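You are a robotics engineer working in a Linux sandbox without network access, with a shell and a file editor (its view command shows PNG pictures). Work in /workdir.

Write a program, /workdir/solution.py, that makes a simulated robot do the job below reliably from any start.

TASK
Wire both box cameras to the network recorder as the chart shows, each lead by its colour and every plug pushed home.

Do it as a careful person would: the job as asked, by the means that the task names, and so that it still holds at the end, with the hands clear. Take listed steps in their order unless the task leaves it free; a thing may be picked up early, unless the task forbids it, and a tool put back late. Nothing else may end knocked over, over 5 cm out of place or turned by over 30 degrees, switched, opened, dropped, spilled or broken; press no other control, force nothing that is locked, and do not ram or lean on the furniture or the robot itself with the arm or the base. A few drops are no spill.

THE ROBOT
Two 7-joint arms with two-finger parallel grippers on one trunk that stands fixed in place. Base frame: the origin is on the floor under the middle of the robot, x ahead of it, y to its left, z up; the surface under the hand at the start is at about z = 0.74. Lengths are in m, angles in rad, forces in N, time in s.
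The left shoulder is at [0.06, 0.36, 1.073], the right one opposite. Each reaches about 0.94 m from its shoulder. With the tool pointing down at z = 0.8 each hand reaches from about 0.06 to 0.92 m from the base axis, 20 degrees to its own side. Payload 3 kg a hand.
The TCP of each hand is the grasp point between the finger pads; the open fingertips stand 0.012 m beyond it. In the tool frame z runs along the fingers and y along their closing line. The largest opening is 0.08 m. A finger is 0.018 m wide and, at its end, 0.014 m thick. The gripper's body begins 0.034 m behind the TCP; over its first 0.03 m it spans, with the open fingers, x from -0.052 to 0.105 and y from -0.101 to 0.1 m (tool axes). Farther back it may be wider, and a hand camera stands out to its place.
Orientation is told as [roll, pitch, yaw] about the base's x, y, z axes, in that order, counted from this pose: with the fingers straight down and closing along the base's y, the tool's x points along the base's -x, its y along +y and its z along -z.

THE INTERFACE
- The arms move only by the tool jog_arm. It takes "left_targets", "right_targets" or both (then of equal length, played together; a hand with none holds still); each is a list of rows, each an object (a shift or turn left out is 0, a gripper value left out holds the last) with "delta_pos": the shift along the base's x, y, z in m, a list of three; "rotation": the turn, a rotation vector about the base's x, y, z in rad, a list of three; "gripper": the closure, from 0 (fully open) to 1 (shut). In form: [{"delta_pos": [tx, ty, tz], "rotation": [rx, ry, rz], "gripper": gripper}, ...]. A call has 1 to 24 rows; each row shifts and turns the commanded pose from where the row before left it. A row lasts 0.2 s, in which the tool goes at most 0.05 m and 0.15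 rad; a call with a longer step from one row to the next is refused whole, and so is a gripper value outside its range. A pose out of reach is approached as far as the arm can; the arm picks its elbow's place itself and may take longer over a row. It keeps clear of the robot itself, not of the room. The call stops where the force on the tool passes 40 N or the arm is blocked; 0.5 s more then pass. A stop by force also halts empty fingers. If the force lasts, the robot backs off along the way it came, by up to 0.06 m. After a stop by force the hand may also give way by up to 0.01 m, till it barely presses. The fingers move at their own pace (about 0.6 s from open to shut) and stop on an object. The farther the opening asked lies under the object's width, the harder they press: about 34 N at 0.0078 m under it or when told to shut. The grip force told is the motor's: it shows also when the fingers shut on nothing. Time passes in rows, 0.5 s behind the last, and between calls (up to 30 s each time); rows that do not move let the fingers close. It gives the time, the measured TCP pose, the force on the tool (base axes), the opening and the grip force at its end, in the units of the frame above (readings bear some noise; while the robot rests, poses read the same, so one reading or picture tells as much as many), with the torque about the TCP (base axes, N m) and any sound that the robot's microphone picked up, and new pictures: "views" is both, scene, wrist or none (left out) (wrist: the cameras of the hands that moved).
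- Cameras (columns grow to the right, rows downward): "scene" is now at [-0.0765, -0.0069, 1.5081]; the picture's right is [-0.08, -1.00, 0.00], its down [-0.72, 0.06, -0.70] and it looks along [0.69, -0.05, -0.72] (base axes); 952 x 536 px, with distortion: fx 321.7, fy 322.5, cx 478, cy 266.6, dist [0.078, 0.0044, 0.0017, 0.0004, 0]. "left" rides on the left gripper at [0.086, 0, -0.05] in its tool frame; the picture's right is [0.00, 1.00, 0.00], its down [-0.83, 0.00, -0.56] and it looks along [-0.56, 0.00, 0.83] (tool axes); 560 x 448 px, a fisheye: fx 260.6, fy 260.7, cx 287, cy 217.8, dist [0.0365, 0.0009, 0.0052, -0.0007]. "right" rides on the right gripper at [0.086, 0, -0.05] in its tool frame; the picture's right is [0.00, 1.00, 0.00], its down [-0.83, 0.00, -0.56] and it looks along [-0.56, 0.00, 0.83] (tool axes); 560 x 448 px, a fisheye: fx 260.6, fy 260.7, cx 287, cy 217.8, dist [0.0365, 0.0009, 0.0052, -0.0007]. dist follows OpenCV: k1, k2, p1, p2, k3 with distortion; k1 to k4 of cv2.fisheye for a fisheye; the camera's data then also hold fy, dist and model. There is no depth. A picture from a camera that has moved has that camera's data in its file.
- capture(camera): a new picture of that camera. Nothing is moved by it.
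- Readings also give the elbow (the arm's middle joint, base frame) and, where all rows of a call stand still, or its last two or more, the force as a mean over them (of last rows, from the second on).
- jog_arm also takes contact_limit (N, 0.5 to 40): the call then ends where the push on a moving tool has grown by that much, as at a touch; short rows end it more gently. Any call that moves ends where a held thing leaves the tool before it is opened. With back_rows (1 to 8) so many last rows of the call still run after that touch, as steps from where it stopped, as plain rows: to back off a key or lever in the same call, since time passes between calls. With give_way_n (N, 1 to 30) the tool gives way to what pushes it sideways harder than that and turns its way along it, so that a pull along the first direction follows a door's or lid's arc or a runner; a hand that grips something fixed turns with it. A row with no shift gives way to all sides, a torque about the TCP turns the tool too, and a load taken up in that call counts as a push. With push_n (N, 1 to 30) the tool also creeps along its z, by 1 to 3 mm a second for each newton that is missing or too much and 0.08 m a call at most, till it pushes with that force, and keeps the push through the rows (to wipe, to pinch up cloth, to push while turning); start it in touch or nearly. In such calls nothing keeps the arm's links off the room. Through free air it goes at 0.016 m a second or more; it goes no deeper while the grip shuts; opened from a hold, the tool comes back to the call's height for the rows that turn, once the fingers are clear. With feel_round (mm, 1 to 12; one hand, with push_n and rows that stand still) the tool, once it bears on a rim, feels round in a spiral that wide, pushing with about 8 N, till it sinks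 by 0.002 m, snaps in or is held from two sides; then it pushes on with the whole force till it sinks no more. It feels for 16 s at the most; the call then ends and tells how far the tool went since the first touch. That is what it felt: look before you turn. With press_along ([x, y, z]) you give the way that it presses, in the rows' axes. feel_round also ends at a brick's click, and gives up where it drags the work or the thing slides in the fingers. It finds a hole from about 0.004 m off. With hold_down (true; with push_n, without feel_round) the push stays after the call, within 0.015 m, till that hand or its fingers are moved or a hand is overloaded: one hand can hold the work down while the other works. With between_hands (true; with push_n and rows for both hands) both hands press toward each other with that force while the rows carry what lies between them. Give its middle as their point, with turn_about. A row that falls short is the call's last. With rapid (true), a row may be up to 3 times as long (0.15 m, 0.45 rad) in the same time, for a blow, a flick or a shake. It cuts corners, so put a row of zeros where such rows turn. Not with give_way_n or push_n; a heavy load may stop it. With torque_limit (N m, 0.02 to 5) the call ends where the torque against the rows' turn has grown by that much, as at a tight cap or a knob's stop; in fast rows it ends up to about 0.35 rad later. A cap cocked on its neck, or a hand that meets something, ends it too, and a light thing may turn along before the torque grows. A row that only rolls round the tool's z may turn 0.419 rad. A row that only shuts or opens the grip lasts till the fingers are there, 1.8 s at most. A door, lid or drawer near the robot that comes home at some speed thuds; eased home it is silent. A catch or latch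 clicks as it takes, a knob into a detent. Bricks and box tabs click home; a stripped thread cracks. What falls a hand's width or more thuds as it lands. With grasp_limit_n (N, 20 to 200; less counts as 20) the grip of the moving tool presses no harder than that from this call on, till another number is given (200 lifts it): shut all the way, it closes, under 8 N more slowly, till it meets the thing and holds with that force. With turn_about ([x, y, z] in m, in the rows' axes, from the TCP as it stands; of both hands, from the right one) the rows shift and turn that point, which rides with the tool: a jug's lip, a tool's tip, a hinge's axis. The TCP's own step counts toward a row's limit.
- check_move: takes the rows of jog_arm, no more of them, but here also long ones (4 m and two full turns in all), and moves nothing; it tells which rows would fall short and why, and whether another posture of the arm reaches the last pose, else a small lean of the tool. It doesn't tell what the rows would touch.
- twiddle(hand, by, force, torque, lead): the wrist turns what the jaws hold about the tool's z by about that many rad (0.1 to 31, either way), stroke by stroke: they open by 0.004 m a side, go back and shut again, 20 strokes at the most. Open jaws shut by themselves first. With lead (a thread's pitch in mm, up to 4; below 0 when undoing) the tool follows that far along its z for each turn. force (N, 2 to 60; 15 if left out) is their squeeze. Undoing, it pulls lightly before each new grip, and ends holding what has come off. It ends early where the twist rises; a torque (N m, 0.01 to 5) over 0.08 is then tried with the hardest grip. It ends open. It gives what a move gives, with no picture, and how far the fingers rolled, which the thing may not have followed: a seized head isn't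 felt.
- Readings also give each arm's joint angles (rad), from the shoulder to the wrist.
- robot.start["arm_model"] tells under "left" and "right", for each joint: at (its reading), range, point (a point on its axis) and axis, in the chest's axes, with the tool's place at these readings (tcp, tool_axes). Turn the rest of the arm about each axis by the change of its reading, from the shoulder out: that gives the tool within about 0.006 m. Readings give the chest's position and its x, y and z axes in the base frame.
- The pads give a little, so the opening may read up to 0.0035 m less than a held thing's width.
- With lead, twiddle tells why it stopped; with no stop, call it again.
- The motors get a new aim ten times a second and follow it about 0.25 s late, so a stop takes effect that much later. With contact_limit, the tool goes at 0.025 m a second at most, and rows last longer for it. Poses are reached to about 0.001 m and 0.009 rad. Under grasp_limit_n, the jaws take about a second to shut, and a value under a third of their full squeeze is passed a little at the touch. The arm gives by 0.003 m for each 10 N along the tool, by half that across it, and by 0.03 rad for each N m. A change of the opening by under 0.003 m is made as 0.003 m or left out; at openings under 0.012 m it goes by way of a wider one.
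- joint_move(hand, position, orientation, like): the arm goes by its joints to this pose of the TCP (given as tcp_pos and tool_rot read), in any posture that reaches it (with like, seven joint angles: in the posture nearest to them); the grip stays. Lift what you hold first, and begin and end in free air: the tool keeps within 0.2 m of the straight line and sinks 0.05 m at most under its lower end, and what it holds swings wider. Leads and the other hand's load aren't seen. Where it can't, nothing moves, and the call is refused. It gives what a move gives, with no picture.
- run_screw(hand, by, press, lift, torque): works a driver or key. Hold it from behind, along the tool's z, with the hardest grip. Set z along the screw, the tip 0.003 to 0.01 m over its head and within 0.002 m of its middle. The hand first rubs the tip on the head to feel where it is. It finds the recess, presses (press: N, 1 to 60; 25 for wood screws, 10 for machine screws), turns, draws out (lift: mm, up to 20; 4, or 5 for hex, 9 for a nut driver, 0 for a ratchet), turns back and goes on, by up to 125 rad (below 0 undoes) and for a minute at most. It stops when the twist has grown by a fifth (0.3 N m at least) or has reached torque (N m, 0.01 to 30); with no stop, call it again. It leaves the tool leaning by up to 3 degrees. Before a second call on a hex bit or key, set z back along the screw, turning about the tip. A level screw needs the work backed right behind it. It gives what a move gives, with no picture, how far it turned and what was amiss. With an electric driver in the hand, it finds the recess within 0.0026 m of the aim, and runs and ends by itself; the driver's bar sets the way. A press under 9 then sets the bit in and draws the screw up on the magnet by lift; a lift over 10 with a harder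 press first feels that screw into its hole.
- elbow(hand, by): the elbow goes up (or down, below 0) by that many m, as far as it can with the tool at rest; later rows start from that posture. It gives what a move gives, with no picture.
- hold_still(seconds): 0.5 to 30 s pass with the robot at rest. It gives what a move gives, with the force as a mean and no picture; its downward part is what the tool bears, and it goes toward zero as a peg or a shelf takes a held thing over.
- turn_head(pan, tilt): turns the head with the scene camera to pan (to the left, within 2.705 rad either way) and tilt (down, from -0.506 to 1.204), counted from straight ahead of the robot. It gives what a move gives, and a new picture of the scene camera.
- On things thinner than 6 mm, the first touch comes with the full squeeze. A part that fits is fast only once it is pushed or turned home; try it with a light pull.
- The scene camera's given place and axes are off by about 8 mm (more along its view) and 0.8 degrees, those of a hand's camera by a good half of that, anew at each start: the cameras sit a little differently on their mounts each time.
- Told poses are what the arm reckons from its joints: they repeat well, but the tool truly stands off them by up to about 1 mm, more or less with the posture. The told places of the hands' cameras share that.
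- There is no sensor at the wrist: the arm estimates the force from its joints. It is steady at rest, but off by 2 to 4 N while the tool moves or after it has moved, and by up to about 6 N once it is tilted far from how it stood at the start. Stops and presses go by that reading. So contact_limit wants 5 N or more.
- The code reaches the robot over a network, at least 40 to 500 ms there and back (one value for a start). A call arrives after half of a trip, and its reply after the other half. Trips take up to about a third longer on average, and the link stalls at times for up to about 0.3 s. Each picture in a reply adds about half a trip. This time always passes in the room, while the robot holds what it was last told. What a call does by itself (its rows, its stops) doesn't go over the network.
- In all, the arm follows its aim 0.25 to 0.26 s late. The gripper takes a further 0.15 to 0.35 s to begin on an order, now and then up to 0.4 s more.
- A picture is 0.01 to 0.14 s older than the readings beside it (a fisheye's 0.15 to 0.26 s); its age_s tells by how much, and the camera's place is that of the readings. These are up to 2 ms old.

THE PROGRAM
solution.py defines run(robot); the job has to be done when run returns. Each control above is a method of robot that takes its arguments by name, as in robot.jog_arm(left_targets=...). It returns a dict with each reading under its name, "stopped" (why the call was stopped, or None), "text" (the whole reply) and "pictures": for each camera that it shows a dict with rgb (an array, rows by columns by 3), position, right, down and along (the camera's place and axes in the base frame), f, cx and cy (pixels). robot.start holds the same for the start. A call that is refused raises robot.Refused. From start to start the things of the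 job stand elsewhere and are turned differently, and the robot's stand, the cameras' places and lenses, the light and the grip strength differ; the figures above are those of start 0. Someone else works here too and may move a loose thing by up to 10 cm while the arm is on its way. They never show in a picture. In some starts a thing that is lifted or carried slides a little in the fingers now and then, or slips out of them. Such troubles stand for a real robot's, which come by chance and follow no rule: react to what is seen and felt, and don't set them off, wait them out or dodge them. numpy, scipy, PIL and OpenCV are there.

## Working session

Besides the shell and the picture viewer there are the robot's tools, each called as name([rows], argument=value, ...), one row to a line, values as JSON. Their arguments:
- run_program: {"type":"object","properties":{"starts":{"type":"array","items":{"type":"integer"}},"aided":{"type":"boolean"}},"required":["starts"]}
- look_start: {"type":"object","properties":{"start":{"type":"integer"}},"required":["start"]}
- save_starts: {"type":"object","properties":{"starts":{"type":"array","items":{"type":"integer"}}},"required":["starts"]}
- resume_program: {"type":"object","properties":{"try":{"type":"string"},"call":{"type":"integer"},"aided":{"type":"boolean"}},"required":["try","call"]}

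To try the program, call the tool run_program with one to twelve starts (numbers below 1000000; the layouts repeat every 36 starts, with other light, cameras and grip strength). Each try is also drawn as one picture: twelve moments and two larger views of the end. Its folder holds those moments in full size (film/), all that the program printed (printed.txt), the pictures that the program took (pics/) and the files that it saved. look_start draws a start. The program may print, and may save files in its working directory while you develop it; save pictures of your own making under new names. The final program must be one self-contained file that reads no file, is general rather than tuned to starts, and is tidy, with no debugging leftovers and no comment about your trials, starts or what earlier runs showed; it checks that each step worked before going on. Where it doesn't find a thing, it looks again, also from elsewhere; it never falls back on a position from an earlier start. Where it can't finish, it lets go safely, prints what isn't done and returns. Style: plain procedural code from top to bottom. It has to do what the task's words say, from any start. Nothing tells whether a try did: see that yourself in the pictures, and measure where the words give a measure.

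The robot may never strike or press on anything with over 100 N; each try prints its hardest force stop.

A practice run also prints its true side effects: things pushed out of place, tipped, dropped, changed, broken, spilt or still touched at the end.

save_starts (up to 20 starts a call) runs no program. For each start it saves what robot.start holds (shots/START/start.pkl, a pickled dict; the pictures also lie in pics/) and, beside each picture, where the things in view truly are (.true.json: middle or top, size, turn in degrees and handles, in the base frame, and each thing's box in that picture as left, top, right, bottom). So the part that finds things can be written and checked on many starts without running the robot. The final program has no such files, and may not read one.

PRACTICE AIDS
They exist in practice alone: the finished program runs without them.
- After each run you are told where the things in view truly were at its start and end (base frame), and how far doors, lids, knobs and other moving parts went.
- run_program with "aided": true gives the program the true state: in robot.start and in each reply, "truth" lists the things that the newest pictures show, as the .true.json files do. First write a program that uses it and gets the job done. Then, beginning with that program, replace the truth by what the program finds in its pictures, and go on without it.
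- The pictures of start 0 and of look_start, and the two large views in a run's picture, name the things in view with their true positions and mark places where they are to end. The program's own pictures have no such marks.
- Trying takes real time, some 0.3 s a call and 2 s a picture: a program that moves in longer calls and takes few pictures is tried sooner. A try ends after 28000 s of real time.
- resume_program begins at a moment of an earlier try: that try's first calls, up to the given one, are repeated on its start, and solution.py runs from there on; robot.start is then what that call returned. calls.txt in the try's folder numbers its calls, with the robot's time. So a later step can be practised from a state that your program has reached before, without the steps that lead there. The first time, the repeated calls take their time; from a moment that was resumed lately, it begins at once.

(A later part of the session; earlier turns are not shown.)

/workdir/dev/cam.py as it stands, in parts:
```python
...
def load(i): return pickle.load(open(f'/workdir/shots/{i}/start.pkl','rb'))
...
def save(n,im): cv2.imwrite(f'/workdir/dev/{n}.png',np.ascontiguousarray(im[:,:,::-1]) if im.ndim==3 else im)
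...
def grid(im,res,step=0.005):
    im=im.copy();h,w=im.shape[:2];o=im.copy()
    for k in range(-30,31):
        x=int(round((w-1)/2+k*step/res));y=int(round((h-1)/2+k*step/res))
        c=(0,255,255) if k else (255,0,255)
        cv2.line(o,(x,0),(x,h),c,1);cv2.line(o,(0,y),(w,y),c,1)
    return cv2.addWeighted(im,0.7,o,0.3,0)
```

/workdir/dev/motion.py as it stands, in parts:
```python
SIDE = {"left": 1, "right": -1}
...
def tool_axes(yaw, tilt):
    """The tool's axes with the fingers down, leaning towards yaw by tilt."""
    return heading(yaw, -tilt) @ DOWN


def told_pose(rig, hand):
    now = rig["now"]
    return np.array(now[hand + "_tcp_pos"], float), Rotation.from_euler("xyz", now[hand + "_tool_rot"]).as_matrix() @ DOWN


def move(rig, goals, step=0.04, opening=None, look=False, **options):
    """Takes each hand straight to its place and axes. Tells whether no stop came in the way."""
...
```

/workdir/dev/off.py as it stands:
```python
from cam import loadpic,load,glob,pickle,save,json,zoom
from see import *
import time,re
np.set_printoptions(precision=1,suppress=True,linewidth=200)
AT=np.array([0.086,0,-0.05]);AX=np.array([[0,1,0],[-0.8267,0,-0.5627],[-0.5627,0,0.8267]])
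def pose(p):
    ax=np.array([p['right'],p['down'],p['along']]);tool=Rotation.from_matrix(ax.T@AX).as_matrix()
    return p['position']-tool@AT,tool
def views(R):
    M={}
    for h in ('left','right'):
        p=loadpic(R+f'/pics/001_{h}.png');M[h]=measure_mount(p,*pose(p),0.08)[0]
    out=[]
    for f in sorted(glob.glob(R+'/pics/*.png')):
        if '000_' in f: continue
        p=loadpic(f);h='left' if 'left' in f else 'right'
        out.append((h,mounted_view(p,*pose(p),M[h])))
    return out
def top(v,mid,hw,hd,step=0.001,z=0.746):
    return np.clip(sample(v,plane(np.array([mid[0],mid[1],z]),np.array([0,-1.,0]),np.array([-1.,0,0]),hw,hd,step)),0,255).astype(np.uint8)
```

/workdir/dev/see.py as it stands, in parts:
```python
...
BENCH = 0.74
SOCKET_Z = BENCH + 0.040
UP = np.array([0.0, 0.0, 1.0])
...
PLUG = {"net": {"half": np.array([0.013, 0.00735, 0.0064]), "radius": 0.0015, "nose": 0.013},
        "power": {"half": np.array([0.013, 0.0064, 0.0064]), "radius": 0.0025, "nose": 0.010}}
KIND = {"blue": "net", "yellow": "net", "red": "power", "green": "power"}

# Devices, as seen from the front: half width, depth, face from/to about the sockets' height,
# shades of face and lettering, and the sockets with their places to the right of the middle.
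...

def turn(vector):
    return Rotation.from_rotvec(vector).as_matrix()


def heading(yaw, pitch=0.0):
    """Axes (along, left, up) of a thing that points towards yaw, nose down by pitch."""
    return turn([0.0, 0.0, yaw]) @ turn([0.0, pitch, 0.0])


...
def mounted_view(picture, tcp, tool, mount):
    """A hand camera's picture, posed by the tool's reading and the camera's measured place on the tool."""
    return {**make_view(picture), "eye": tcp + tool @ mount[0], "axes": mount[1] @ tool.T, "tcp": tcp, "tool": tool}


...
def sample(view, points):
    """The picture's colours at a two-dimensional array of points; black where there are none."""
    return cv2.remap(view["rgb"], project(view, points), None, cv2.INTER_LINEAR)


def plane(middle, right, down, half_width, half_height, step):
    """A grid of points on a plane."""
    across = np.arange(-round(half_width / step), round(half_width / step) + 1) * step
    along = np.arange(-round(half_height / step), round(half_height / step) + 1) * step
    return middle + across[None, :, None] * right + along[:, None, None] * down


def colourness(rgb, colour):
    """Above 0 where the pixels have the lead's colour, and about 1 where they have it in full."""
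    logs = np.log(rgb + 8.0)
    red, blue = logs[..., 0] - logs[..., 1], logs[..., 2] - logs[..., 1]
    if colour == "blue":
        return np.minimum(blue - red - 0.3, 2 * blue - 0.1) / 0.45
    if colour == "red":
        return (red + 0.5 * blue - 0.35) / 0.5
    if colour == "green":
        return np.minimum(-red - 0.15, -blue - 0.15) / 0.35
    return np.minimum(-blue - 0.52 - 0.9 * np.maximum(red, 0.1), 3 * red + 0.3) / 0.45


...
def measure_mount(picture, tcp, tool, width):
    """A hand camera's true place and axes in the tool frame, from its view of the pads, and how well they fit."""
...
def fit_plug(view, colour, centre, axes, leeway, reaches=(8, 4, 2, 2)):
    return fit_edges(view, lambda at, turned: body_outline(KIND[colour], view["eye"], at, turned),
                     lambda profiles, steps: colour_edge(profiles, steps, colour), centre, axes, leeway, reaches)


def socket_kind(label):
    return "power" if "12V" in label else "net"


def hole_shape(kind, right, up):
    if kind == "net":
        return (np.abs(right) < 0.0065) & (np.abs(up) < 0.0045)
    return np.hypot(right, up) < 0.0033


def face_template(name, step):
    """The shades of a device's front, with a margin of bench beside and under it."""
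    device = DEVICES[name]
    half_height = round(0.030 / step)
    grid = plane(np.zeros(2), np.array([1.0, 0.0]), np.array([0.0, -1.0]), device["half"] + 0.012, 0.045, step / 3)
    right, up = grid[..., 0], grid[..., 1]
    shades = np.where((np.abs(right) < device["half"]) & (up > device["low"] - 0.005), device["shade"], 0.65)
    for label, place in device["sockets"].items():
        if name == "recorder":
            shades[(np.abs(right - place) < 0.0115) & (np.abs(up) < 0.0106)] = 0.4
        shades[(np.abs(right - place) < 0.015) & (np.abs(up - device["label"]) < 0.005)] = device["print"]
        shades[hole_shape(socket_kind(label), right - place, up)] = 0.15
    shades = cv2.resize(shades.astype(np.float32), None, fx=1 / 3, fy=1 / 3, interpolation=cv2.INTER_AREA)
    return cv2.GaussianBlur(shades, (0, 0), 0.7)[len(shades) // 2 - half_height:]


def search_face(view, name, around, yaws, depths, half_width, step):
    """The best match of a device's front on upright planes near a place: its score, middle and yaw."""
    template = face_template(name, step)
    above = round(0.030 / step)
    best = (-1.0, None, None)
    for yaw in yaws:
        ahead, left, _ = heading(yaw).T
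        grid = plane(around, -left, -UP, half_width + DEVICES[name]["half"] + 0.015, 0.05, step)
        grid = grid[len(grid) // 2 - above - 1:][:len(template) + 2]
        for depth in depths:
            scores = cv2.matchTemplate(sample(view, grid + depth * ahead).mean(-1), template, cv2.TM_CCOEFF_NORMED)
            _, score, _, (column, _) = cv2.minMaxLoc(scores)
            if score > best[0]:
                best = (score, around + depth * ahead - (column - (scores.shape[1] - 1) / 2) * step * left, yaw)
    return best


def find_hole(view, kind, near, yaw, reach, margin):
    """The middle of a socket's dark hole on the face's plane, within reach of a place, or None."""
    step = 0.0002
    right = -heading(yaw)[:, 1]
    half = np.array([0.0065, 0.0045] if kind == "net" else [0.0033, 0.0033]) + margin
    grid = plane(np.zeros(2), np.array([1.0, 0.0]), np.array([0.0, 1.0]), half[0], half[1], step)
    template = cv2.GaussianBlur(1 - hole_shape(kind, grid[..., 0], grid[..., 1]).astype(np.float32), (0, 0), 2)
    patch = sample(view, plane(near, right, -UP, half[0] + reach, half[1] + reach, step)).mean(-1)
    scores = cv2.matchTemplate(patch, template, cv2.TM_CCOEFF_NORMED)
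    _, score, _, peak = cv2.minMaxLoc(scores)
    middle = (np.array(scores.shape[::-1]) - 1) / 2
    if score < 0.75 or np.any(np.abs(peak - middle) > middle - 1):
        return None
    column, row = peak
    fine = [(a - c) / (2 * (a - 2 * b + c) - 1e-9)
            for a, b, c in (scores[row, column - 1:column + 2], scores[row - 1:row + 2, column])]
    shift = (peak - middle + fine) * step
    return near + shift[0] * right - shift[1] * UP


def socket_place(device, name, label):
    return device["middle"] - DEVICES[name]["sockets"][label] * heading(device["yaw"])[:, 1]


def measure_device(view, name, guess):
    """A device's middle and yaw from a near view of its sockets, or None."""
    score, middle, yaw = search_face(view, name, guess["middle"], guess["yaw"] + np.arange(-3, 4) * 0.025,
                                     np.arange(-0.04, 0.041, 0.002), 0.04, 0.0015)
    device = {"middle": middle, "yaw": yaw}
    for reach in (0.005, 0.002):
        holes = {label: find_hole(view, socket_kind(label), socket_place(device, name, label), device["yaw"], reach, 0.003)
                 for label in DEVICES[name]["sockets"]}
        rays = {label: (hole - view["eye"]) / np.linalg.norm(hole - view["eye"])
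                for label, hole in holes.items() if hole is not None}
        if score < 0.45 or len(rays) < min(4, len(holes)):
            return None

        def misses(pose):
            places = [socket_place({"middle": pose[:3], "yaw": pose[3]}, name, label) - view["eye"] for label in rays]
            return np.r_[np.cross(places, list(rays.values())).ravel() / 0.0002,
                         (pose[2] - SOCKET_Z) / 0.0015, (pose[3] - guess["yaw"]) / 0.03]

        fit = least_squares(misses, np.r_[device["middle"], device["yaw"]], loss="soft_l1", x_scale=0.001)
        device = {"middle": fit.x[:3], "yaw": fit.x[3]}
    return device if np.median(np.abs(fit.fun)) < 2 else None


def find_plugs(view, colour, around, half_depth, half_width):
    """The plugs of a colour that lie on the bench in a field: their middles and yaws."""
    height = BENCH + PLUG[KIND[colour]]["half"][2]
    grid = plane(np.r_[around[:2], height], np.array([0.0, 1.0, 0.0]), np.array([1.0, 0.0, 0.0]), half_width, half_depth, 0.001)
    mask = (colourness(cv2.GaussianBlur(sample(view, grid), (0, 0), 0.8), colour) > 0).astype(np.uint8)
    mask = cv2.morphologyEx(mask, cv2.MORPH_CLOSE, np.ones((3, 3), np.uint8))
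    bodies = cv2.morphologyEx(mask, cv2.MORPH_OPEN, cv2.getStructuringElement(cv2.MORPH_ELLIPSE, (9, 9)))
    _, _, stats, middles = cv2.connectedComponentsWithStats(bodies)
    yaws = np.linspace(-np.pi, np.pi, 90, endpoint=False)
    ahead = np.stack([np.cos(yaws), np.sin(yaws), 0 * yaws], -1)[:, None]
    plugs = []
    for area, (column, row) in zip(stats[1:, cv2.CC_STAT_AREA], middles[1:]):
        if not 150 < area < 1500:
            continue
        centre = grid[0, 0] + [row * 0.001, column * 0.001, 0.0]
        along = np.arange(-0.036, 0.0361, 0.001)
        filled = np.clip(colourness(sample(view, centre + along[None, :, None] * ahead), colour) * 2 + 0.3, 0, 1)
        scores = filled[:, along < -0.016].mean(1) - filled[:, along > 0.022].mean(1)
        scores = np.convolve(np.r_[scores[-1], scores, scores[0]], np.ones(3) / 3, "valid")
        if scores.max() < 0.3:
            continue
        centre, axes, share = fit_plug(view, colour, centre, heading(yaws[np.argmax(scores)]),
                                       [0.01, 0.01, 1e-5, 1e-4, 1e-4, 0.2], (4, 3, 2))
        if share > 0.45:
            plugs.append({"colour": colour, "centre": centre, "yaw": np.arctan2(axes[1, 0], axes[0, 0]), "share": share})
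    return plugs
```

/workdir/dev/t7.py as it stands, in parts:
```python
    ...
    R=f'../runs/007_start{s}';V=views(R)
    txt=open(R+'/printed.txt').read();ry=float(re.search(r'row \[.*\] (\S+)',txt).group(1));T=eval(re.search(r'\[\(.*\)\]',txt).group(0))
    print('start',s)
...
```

View /workdir/dev/a.png

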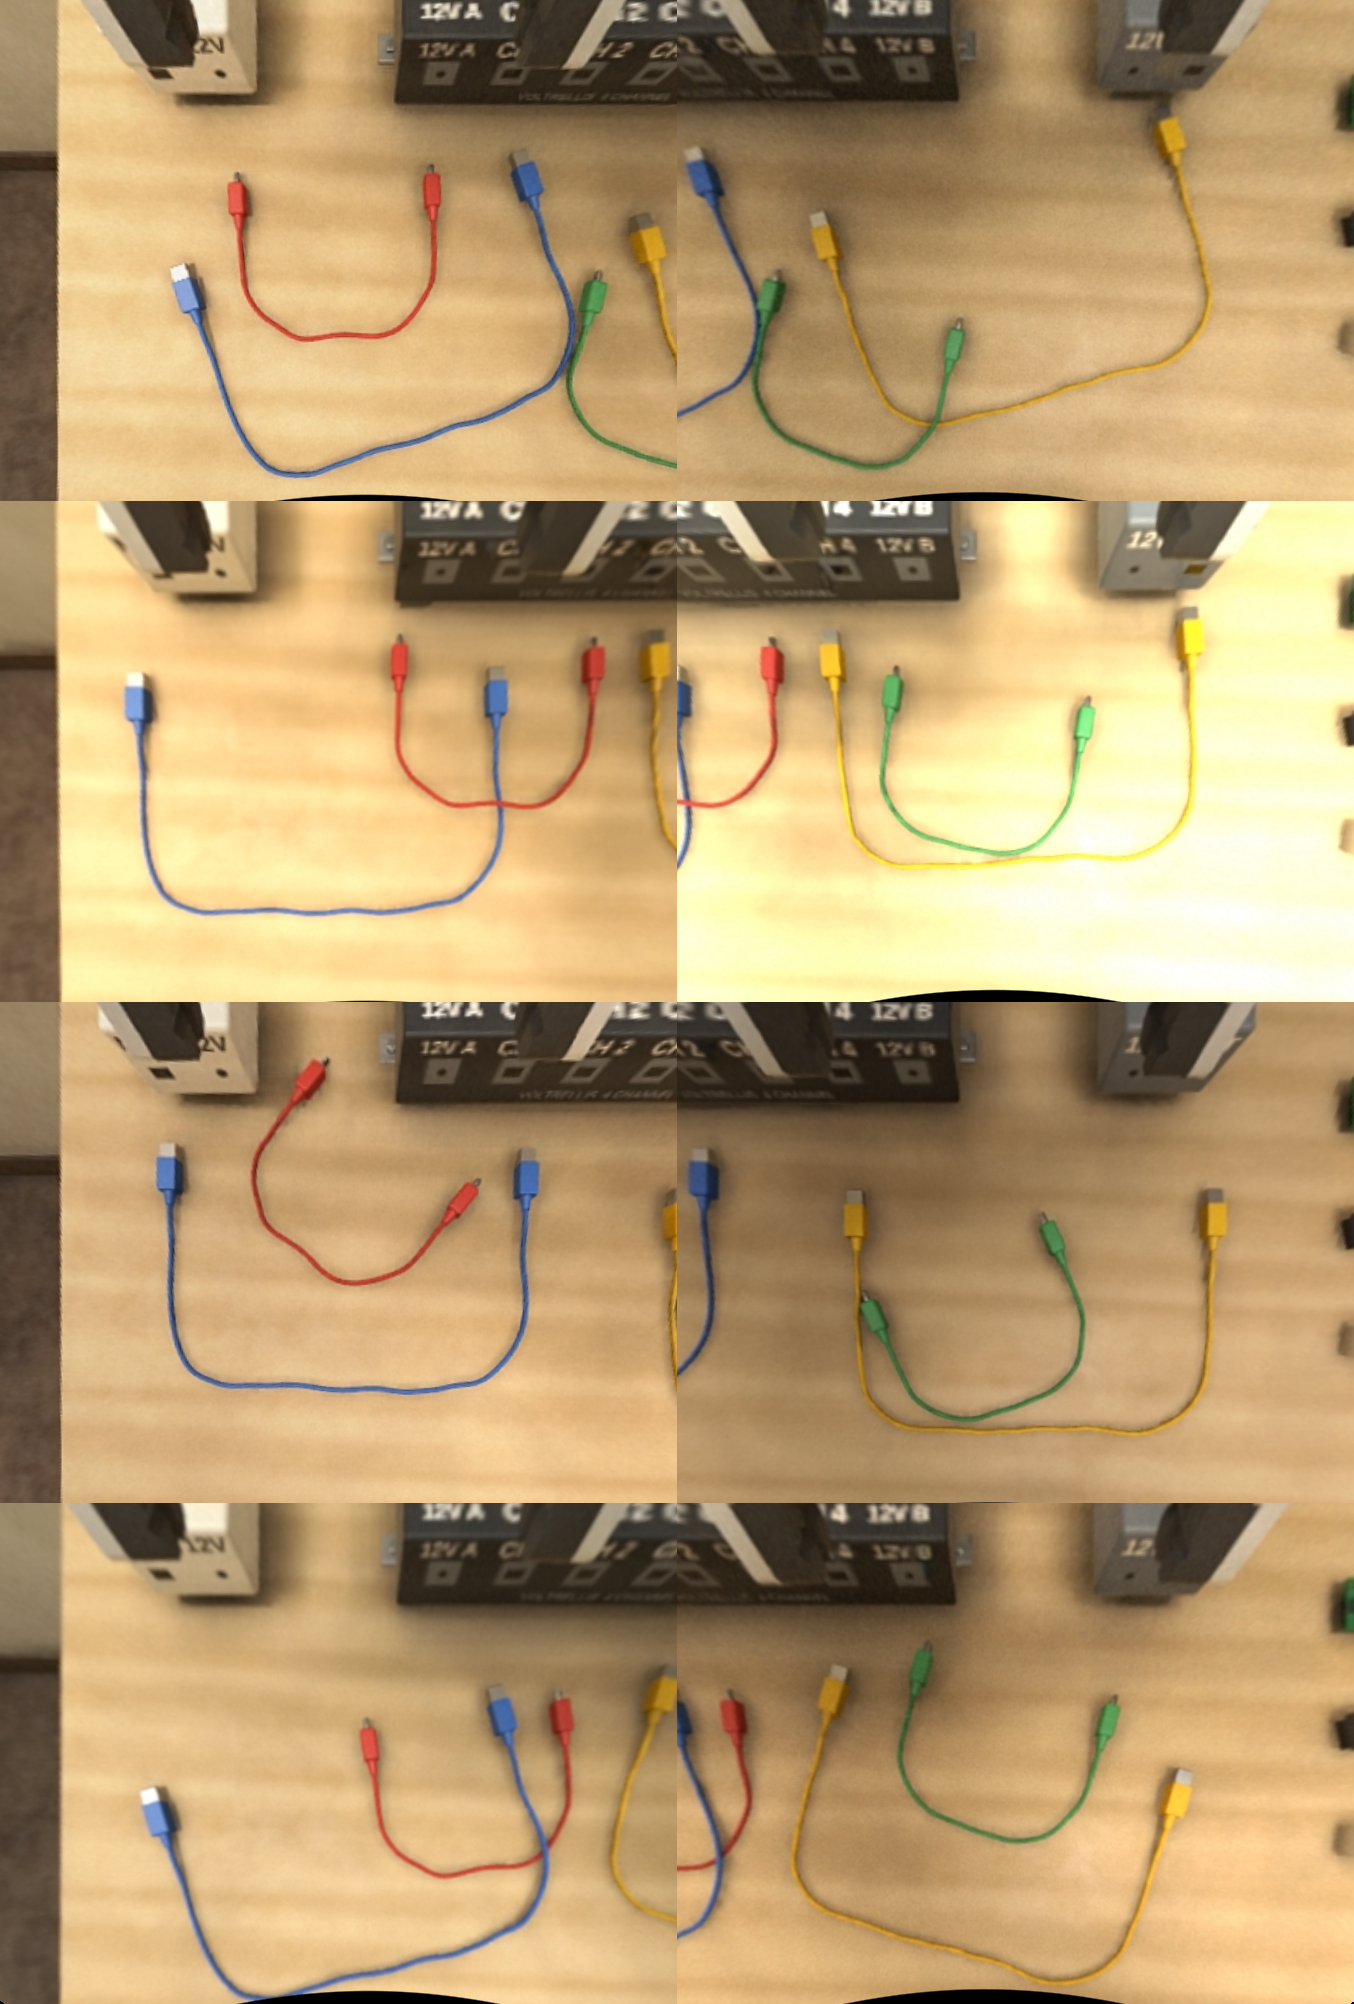

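```bash
cd /workdir/dev; cat > t8.py <<'EOF'
from off import *
ims=[]
for s in (0,17,33,35,12,7):
    R=f'../runs/007_start{s}';V=views(R)
    txt=open(R+'/printed.txt').read();ry=float(re.search(r'row \[.*\] (\S+)',txt).group(1))
    row=[]
    for k,y in ((4,0.3),(5,-0.3),(2,0.3),(3,-0.3)):
        row.append(np.clip(sample(V[k][1],plane(np.array([0.7775,ry+y,0.78]),np.array([0,-1.,0]),-UP,0.07,0.05,0.0004)),0,255).astype(np.uint8))
    ims.append(np.hstack(row))
save('a',np.vstack(ims))
EOF
python3 t8.py
```

```text
(no output)
```

View /workdir/dev/a.png

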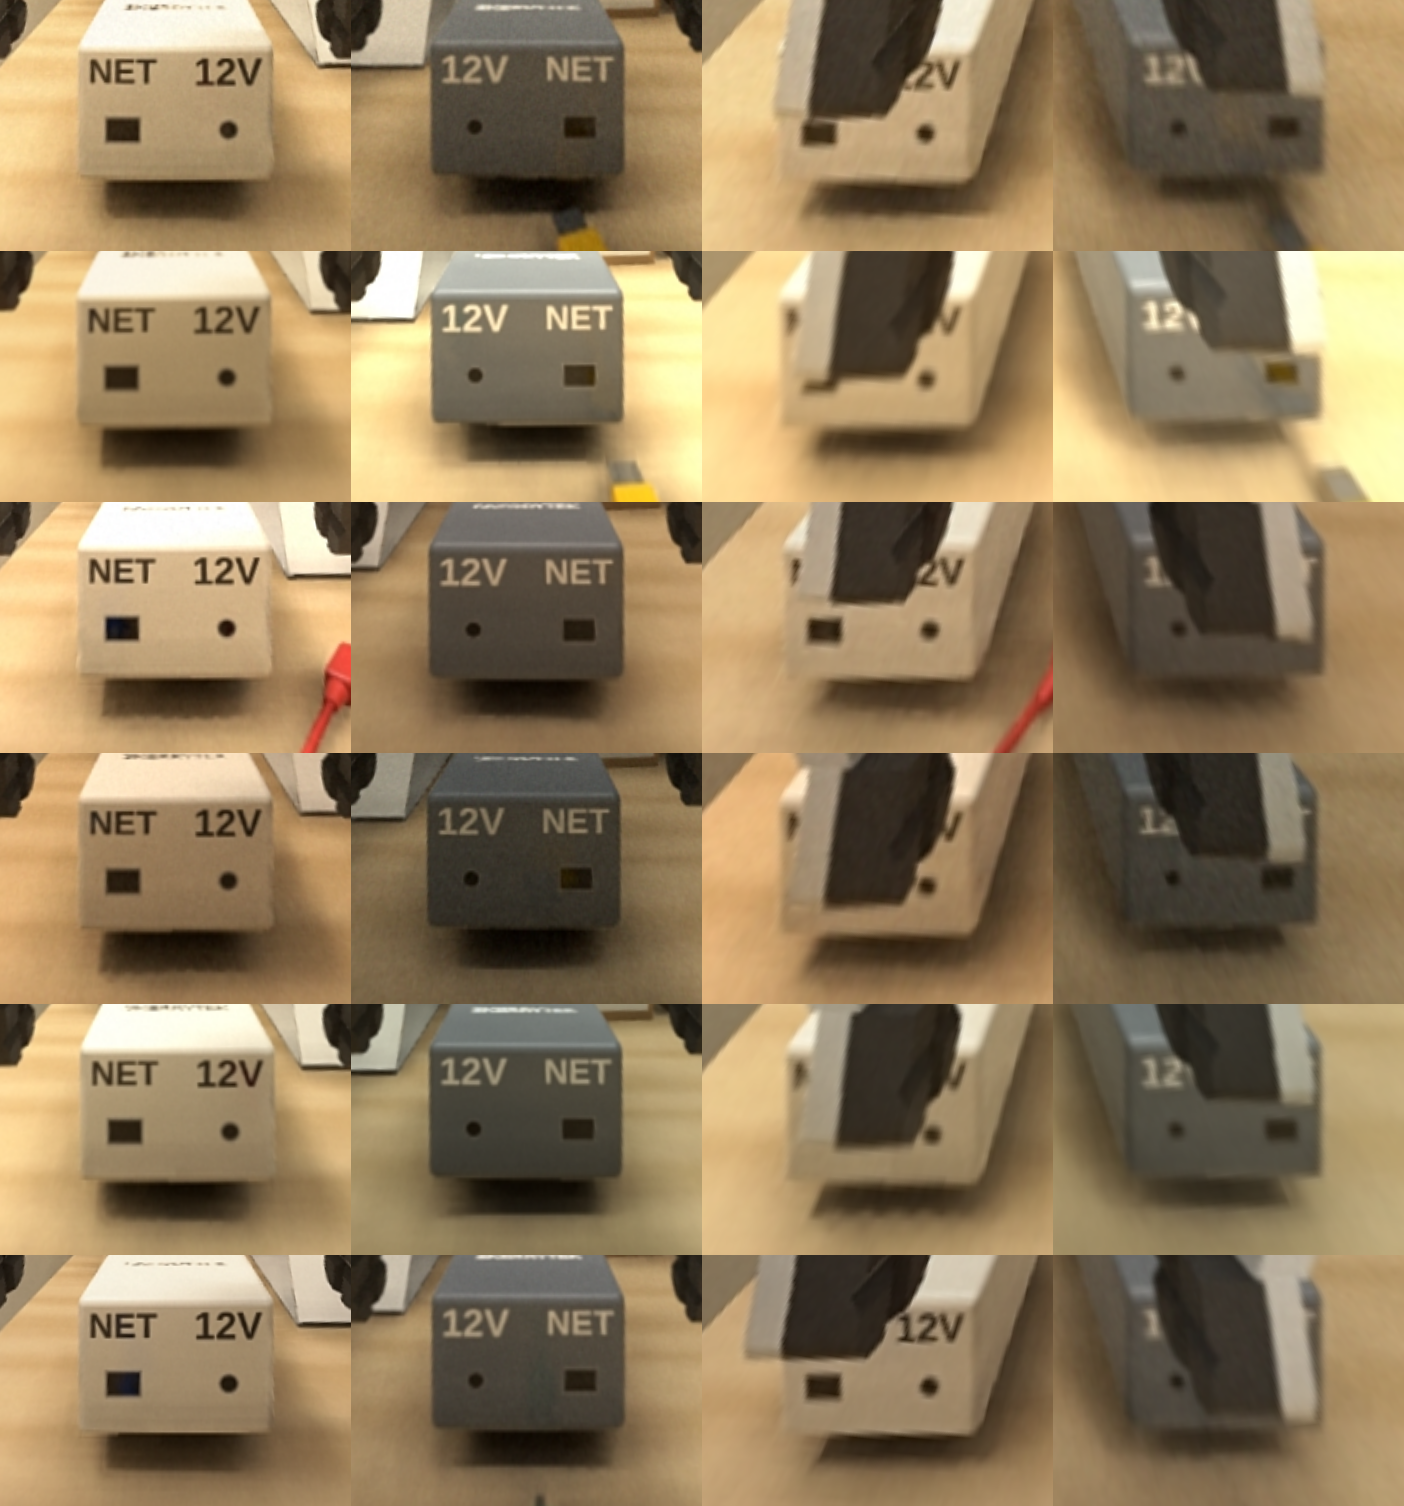

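```bash
cd /workdir/dev; cat > t9.py <<'EOF'
from off import *
import matplotlib; matplotlib.use('Agg')
EOF
python3 -c "import matplotlib" 2>&1; cat > t9.py <<'EOF'
from off import *
canvas=np.full((900,1100,3),255,np.uint8)
def dot(rgb,col):
    l=np.log(rgb+8.);r=l[...,0]-l[...,1];b=l[...,2]-l[...,1]
    u=np.clip(((r+1.1)*400).astype(int),0,1099);v=np.clip(((0.9-b)*300).astype(int),0,899)
    canvas[v,u]=col
C={'blue':(0,0,255),'red':(255,0,0),'green':(0,160,0),'yellow':(220,180,0)}
late=[]
for s in (0,17,33,35,12,7,18,3):
    R=f'../runs/007_start{s}';V=views(R)
    txt=open(R+'/printed.txt').read();ry=float(re.search(r'row \[.*\] (\S+)',txt).group(1));T=eval(re.search(r'\[\(.*\)\]',txt).group(0))
    for h,v in V[:4]+V[7:]:
        g=cv2.GaussianBlur(sample(v,plane(np.array([0.42,ry,0.74]),np.array([0,-1.,0]),np.array([-1.,0,0]),0.35,0.04,0.002)),(0,0),0.8)
        ok=cv2.erode((g.min(-1)>0).astype(np.uint8),np.ones((9,9)))>0
        dot(g[ok],(0,0,0))
        g=sample(v,plane(np.array([0.84,ry-0.3,0.815]),np.array([0,-1.,0]),np.array([-1.,0,0]),0.03,0.05,0.002))
        for n,c,yaw in T:
            c=np.array(c)
            if np.linalg.norm(c-v['eye'])>0.38: continue
            for p in find_plugs(v,n.split()[0],c,0.03,0.03):
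                a,l,_=heading(p['yaw']).T
                late.append((sample(v,plane(p['centre']+0.006*UP,l,a,0.003,0.009,0.001)),C[n.split()[0]]))
for g,c in late: dot(g,c)
for k in np.arange(-1,1.6,0.5): cv2.line(canvas,(int((k+1.1)*400),0),(int((k+1.1)*400),899),(200,200,200));cv2.putText(canvas,'%.1f'%k,(int((k+1.1)*400),15),0,0.5,(0,0,0))
for k in np.arange(-2,1,0.5): cv2.line(canvas,(0,int((0.9-k)*300)),(1099,int((0.9-k)*300)),(200,200,200));cv2.putText(canvas,'%.1f'%k,(0,int((0.9-k)*300)),0,0.5,(0,0,0))
save('a',canvas)
EOF
python3 t9.py
```

```text
Traceback (most recent call last):
  File "<string>", line 1, in <module>
    import matplotlib
ModuleNotFoundError: No module named 'matplotlib'
```

View /workdir/dev/a.png

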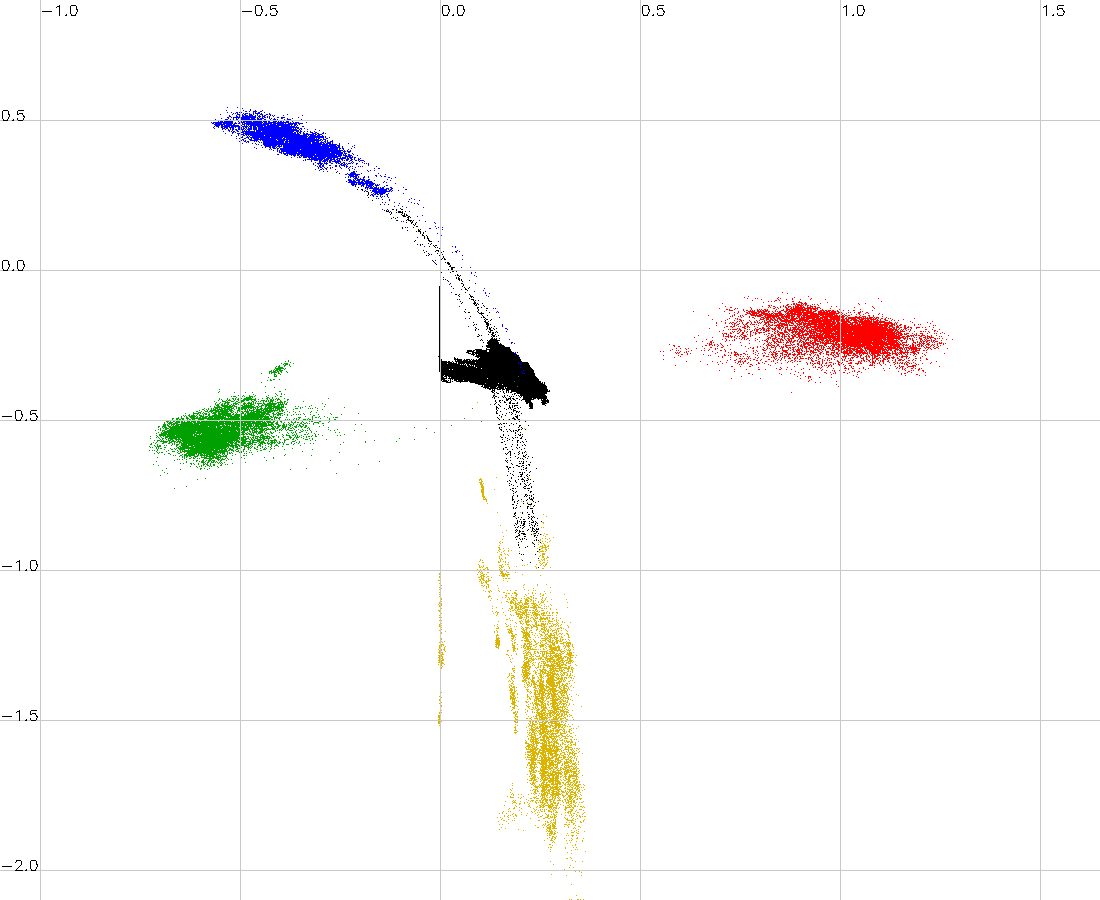

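```bash
cd /workdir/dev; cat > exp.py <<'EOF'


def run(robot):
    import pickle
    rig = {"robot": robot, "now": dict(robot.start), "heard": []}
    rig["aim"] = {h: told_pose(rig, h) for h in SIDE}
    m, share = measure_mount(robot.start["pictures"]["right"], *told_pose(rig, "right"), 0.08)
    move(rig, {"left": (np.array([0.5, 0.17, 0.93]), tool_axes(0, 0)), "right": (np.array([0.5, -0.06, 1.0]), tool_axes(0, 0))}, opening=0.028)
    move(rig, {"right": (np.array([0.5, -0.02, 1.0]), tool_axes(1.57, 0.7))}, opening=0.08, look=True)
    out = [(mounted_view(rig["now"]["pictures"]["right"], *told_pose(rig, "right"), m), told_pose(rig, "left"))]
    for yaw in (-0.8, -1.57):
        move(rig, {"left": (np.array([0.5, 0.13, 0.93]), tool_axes(yaw, 0))})
        move(rig, {"right": rig["aim"]["right"]}, look=True)
        out.append((mounted_view(rig["now"]["pictures"]["right"], *told_pose(rig, "right"), m), told_pose(rig, "left")))
    pickle.dump(out, open("hand.pkl", "wb"))
EOF
cat see.py motion.py exp.py > ../solution.py
```

```text
(no output)
```

run_program(starts=[0], aided=true)

```text
start 0: the program ran to its end; ended at 15 s after 6 calls; force stops 0; side effects: none; picture: runs/008_start0/film.png
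truly, at the start (base frame, m): blue network lead middle [0.552, 0.155, 0.742]; blue network plug middle [0.627, 0.33, 0.746], turned -71.0 degrees; blue network plug middle [0.718, 0.06, 0.746], turned -71.0 degrees; red power lead middle [0.624, 0.21, 0.743]; red power plug middle [0.702, 0.291, 0.746], turned -88.0 degrees; red power plug middle [0.709, 0.136, 0.746], turned -87.0 degrees; yellow network lead middle [0.588, -0.212, 0.742]; yellow network plug middle [0.751, -0.31, 0.746], turned -72.0 degrees; yellow network plug middle [0.667, -0.037, 0.746], turned -74.0 degrees; green power lead middle [0.525, -0.047, 0.744]; green power plug middle [0.585, -0.14, 0.747], turned -103.0 degrees; green power plug middle [0.623, 0.007, 0.746], turned -104.0 degrees; sensor block middle [0.588, -0.469, 0.75], turned -98.0 degrees; sensor cradle middle [0.678, -0.469, 0.749], turned -80.0 degrees; camera board middle [0.778, -0.474, 0.756], turned -90.0 degrees
truly, at the end (base frame, m): blue network lead middle [0.552, 0.155, 0.742]; blue network plug middle [0.627, 0.33, 0.746], turned -71.0 degrees; blue network plug middle [0.718, 0.06, 0.746], turned -71.0 degrees; red power lead middle [0.624, 0.21, 0.743]; red power plug middle [0.702, 0.291, 0.746], turned -88.0 degrees; red power plug middle [0.709, 0.136, 0.746], turned -87.0 degrees; yellow network lead middle [0.588, -0.212, 0.742]; yellow network plug middle [0.751, -0.31, 0.746], turned -72.0 degrees; yellow network plug middle [0.667, -0.037, 0.746], turned -74.0 degrees; green power lead middle [0.525, -0.047, 0.744]; green power plug middle [0.585, -0.14, 0.747], turned -103.0 degrees; green power plug middle [0.623, 0.007, 0.746], turned -104.0 degrees
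```

```bash
cd /workdir/dev; ls ../runs/008_start0; cat > t10.py <<'EOF'
from off import *
from cam import grid
D=pickle.load(open(glob.glob('../runs/008_start0/**/hand.pkl',recursive=True)[0],'rb'))
ims=[]
for k,(v,(tcp,tool)) in enumerate(D):
    if k==0: g=plane(tcp+[0,0,0.04],np.array([1.,0,0]),-UP,0.12,0.07,0.0004)
    elif k==1: g=plane(tcp+[0,0,0.04],np.array([1.,0,0]),-UP,0.12,0.07,0.0004)
    else: g=plane(tcp+[0,-0.03,0.04],np.array([1.,0,0]),-UP,0.12,0.07,0.0004)
    ims.append(grid(np.clip(sample(v,g),0,255).astype(np.uint8),0.0004,0.01));print(v['eye']*1000,tcp*1000)
save('a',cv2.resize(np.vstack(ims),None,fx=1.5,fy=1.5))
EOF
python3 t10.py
```

```text
calls.txt
film
film.png
hand.pkl
pics
printed.txt
solution.py
[ 499.4 -115.5  979.7] [499.9 169.4 930.2]
[ 499.4 -115.4  979.7] [499.8 129.2 930.1]
[ 499.4 -115.4  979.7] [500.5 130.1 930.1]
```

View /workdir/dev/a.png

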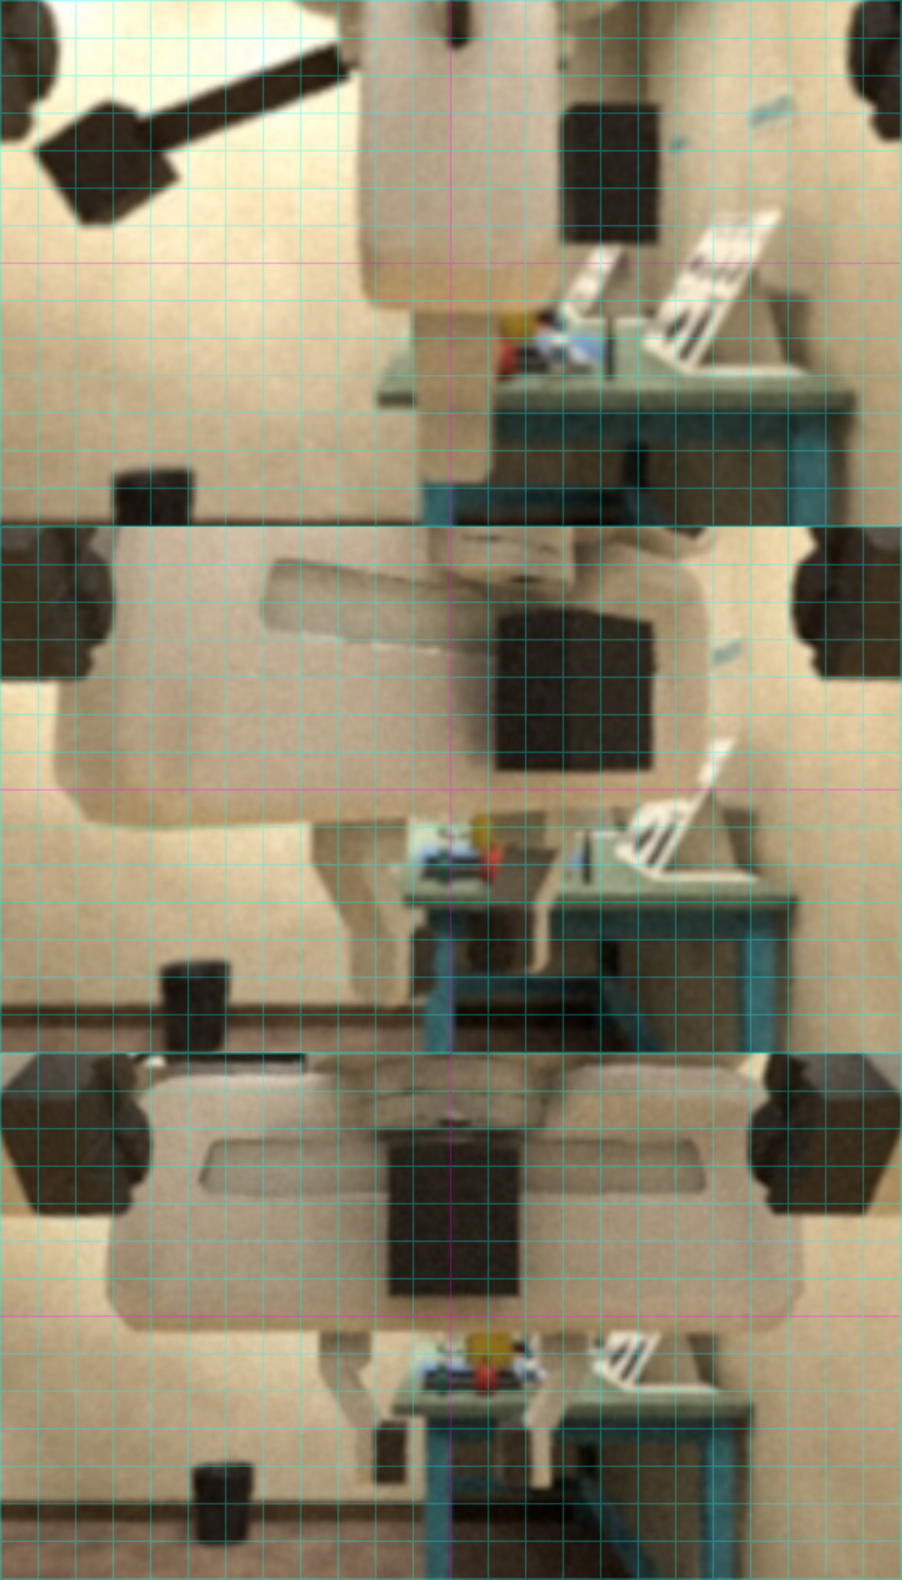

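```bash
cd /workdir/dev; python3 - <<'EOF'
s=open('see.py').read()
old=s[s.index('# Devices, as seen'):s.index('def turn(')]
s=s.replace(old,'''# Devices, as seen from the front: half width, depth, top and the lettering's height over the sockets,
# shades of face and lettering, and the sockets with their places to the right of the middle.
DEVICES = {
    "recorder": {"half": 0.155, "depth": 0.11, "top": 0.029, "label": 0.019, "shade": 0.22, "print": 0.55,
                 "sockets": {"12V A": -0.125, "CH 1": -0.075, "CH 2": -0.025, "CH 3": 0.025, "CH 4": 0.075, "12V B": 0.125}},
    "white camera": {"half": 0.039, "depth": 0.16, "top": 0.035, "label": 0.023, "shade": 0.85, "print": 0.55,
                     "sockets": {"NET": -0.021, "12V": 0.021}},
    "grey camera": {"half": 0.039, "depth": 0.16, "top": 0.035, "label": 0.023, "shade": 0.35, "print": 0.5,
                    "sockets": {"12V": -0.021, "NET": 0.021}}}


''')
s=s.replace("blue - red - 0.3, 2 * blue - 0.1","blue - red - 0.22, 2 * blue - 0.1").replace("-blue - 0.52 - 0.9","-blue - 0.48 - 0.9")
old=s[s.index('def face_template'):s.index('def find_hole')]
s=s.replace(old,'''def face_template(name, step):
    """The shades of a device's front from 0.03 m over its sockets down; the dark recorder's with the bench around it."""
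    device = DEVICES[name]
    margin, below = (0.012, 0.045) if name == "recorder" else (-0.003, 0.016)
    grid = plane(np.array([0.0, (0.03 - below) / 2]), np.array([1.0, 0.0]), np.array([0.0, -1.0]),
                 device["half"] + margin, (0.03 + below) / 2, step / 3)
    right, up = grid[..., 0], grid[..., 1]
    shades = np.where((np.abs(right) < device["half"]) & (up > BENCH - SOCKET_Z), device["shade"], 0.65)
    for label, place in device["sockets"].items():
        if name == "recorder":
            shades[(np.abs(right - place) < 0.0115) & (np.abs(up) < 0.0106)] = 0.4
        shades[(np.abs(right - place) < 0.014) & (np.abs(up - device["label"]) < 0.005)] = device["print"]
        shades[hole_shape(socket_kind(label), right - place, up)] = 0.15
    shades = cv2.resize(shades.astype(np.float32), None, fx=1 / 3, fy=1 / 3, interpolation=cv2.INTER_AREA)
    return cv2.GaussianBlur(shades, (0, 0), 0.7)


def search_face(view, name, around, yaws, depths, half_width, step):
    """The best match of a device's front on upright planes near a place: its middle, yaw and score."""
    template = face_template(name, step)
    best = {"score": -1.0}
    for yaw in yaws:
        ahead, left, _ = heading(yaw).T
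        grid = plane(around + (0.03 - step * len(template) / 2) * UP, -left, -UP,
                     half_width + DEVICES[name]["half"] + 0.015, step * (len(template) / 2 + 1), step)
        for depth in depths:
            shades = cv2.GaussianBlur(sample(view, grid + depth * ahead).mean(-1), (0, 0), 0.8)
            scores = cv2.matchTemplate(shades, template, cv2.TM_CCOEFF_NORMED)
            _, score, _, (column, _) = cv2.minMaxLoc(scores)
            if score > best["score"]:
                middle = around + depth * ahead - (column - (scores.shape[1] - 1) / 2) * step * left
                best = {"middle": middle, "yaw": yaw, "score": score}
    return best


''')
s=s.replace("half[1] + reach, step)).mean(-1)","half[1] + reach, step)).min(-1)")
old=s[s.index('def measure_device'):s.index('def find_plugs')]
s=s.replace(old,'''def measure_device(view, name, guess, half_width):
    """A device's middle and yaw from a near view of its sockets, or None."""
    device = search_face(view, name, guess["middle"], guess["yaw"] + np.arange(-2, 3) * 0.035,
                         np.arange(-0.045, 0.046, 0.003), half_width, 0.002)
    if device["score"] < 0.5:
        return None
    for reach in (0.005, 0.002):
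        holes = {label: find_hole(view, socket_kind(label), socket_place(device, name, label), device["yaw"], reach, 0.003)
                 for label in DEVICES[name]["sockets"]}
        rays = {label: (hole - view["eye"]) / np.linalg.norm(hole - view["eye"])
                for label, hole in holes.items() if hole is not None}
        if len(rays) < min(4, len(holes)):
            return None

        def misses(pose):
            places = [socket_place({"middle": pose[:3], "yaw": pose[3]}, name, label) - view["eye"] for label in rays]
            return np.r_[np.cross(places, list(rays.values())).ravel() / 0.0002,
                         (pose[2] - SOCKET_Z) / 0.001, (pose[3] - guess["yaw"]) / 0.02]

        fit = least_squares(misses, np.r_[device["middle"], device["yaw"]], loss="soft_l1", x_scale=0.001)
        device.update(middle=fit.x[:3], yaw=fit.x[3])
    return device if np.median(np.abs(fit.fun)) < 2 else None


''')
old=s[s.index('def find_plugs'):]
s=s.replace(old,'''def disc(size):
    return cv2.getStructuringElement(cv2.MORPH_ELLIPSE, (size, size))


def cable_shown(view, colour, place, axes):
    """How much of a short stretch at a place has a cable of this colour running along it."""
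    strip = sample(view, plane(place, axes[:, 1], axes[:, 0], 0.008, 0.008, 0.001))
    return np.clip(colourness(strip, colour).max(1) * 2 + 0.7, 0, 1).mean()


def find_plugs(view, colour, around, half_depth, half_width):
    """The plugs of a colour that lie on the bench in a field: their middles and yaws."""
    height = BENCH + PLUG[KIND[colour]]["half"][2]
    grid = plane(np.r_[around[:2], height], np.array([0.0, 1.0, 0.0]), np.array([1.0, 0.0, 0.0]), half_width, half_depth, 0.001)
    rgb = cv2.GaussianBlur(sample(view, grid), (0, 0), 0.8)
    mask = (colourness(rgb, colour) > 0).astype(np.uint8)
    crossing = np.any([colourness(rgb, other) > 0 for other in KIND if other != colour], 0).astype(np.uint8)
    mask = cv2.morphologyEx(mask, cv2.MORPH_CLOSE, disc(3)) | (cv2.morphologyEx(mask, cv2.MORPH_CLOSE, disc(13)) & cv2.dilate(crossing, disc(5)))
    _, _, stats, middles = cv2.connectedComponentsWithStats(cv2.morphologyEx(mask, cv2.MORPH_OPEN, disc(9)))
    yaws = np.linspace(-np.pi, np.pi, 90, endpoint=False)
    ahead = np.stack([np.cos(yaws), np.sin(yaws), 0 * yaws], -1)[:, None]
    along = np.arange(-0.036, 0.0361, 0.001)
    plugs = []
    for area, (column, row) in zip(stats[1:, cv2.CC_STAT_AREA], middles[1:]):
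        if not 150 < area < 1500:
            continue
        centre = grid[0, 0] + [row * 0.001, column * 0.001, 0.0]
        filled = np.clip(colourness(sample(view, centre + along[None, :, None] * ahead), colour) * 2 + 0.3, 0, 1)
        scores = filled[:, along < -0.012].mean(1) - filled[:, along > 0.022].mean(1)
        scores = np.convolve(np.r_[scores[-1], scores, scores[0]], np.ones(3) / 3, "valid")
        centre, axes, share = fit_plug(view, colour, centre, heading(yaws[np.argmax(scores)]),
                                       [0.01, 0.01, 1e-5, 1e-4, 1e-4, 0.2], (4, 3, 2))
        behind, before = (cable_shown(view, colour, centre + sign * 0.03 * axes[:, 0], axes) for sign in (-1, 1))
        if share > 0.4 and max(behind, before) > 0.3:
            nose = axes[:, 0] if behind >= before else -axes[:, 0]
            plugs.append({"colour": colour, "centre": centre, "yaw": np.arctan2(nose[1], nose[0]), "share": share})
    return plugs
''')
open('see.py','w').write(s)
EOF
cat > t7.py <<'EOF'
from off import *
for s in (0,17,33,35,12,7,18,3):
    R=f'../runs/007_start{s}';V=views(R)
    txt=open(R+'/printed.txt').read();ry=float(re.search(r'row \[.*\] (\S+)',txt).group(1));T=eval(re.search(r'\[\(.*\)\]',txt).group(0))
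    print('start',s)
    for h,v in V[2:4]:
        sg=1 if h=='left' else -1
        for colour in KIND:
            for p in find_plugs(v,colour,np.array([0.66,ry+sg*0.2]),0.2,0.27):
                t=min([t for t in T if colour in t[0]],key=lambda t:np.linalg.norm(t[1]-p['centre']))
                if np.linalg.norm(p['centre']-t[1])>0.005 or abs(np.degrees(p['yaw'])-t[2])>5 or p['share']<0.7: print('      ',colour,(p['centre']-t[1])[:2]*1000,round(np.degrees(p['yaw'])-t[2]),'%.2f'%p['share'],'y %.2f'%(t[1][1]-ry))
    for (h,v),ns,y in zip(V[4:7],(('white camera','grey camera'),('grey camera','white camera'),('recorder',)),(0.3,-0.3,0)):
      for n in ns:
        t0=time.time()
        d=measure_device(v,n,{'middle':np.array([0.785,ry+y+0.01,SOCKET_Z]),'yaw':0.0},0.1)
        print('  near',n,None if d is None else ((d['middle']-[0.7775,ry+y,0.78])*1000,round(d['yaw'],3),round(d['score'],2)),'%.1f'%(time.time()-t0))
EOF
python3 t7.py | sed 's/np.float64//g; s/array//g; s/       */ /g'
```

```text
start 0
 blue [-3.9  0.3] 5 0.62 y 0.32
  near white camera (([-1.4, -0.1, -0.8]), (0.0), 0.84) 0.1
  near grey camera None 0.1
  near grey camera (([-0.5, -0.2, -0.4]), (-0.007), 0.91) 0.2
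  near white camera None 0.1
  near recorder (([-1.2,  0.2, -1. ]), (0.002), 0.82) 1.3
start 17
 blue [-3.1  1.7] 16 0.57 y 0.36
 blue [-1.6  0.1] -5 0.78 y 0.07
  near white camera (([-0.5,  0.5, -0.2]), (0.006), 0.88) 0.2
  near grey camera None 0.2
  near grey camera (([ 0.4, -0.4,  0.1]), (-0.002), 0.91) 0.2
  near white camera None 0.2
  near recorder (([-0.2,  0.7, -0.6]), (0.009), 0.84) 1.5
start 33
  near white camera (([ 0.4,  0.4, -0.7]), (0.005), 0.89) 0.2
  near grey camera None 0.2
  near grey camera (([-0.9,  0.2, -0.4]), (-0.003), 0.91) 0.2
  near white camera None 0.1
  near recorder (([ 0.4, -0.2, -0.6]), (0.004), 0.83) 1.6
start 35
  near white camera (([-0.7, -0.1, -0.6]), (0.004), 0.87) 0.2
  near grey camera None 0.2
  near grey camera (([ 0.2,  1.2, -0.2]), (0.004), 0.89) 0.2
  near white camera None 0.2
  near recorder (([-0.1, -0.1, -0.8]), (0.007), 0.8) 1.6
start 12
  near white camera (([-0.6, -0.9, -0.5]), (-0.003), 0.85) 0.2
  near grey camera None 0.1
  near grey camera (([ 0.8,  0.2, -0.3]), (-0.005), 0.9) 0.1
  near white camera None 0.1
  near recorder (([-0.2, -1.1, -0.9]), (-0.003), 0.82) 1.2
start 7
  near white camera (([-1.1, -0.3, -0.6]), (0.002), 0.87) 0.2
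  near grey camera None 0.1
  near grey camera (([ 0.3, -0.6, -0.3]), (-0.001), 0.9) 0.1
  near white camera None 0.1
  near recorder (([-0.5, -0.7, -1. ]), (0.005), 0.81) 1.4
start 18
 blue [0. 1.] 9 0.64 y 0.31
  near white camera (([ 0.5,  0.7, -0.1]), (-0.0), 0.82) 0.2
  near grey camera None 0.2
  near grey camera (([-0.3, -1. ,  0.1]), (-0.0), 0.91) 0.3
  near white camera None 0.2
  near recorder (([-0.3, -0.7,  0.1]), (0.001), 0.84) 1.8
start 3
 blue [-3.5  1.5] 9 0.82 y 0.07
 green [  97.4 -200.9] 5 0.40 y -0.28
  near white camera (([-0.2, -0.6, -0.6]), (0.001), 0.86) 0.2
  near grey camera None 0.2
  near grey camera (([-0.4,  1.9, -0.6]), (-0.001), 0.91) 0.3
  near white camera None 0.2
  near recorder (([ 0. , -0.9, -0.6]), (0.002), 0.82) 1.6
```

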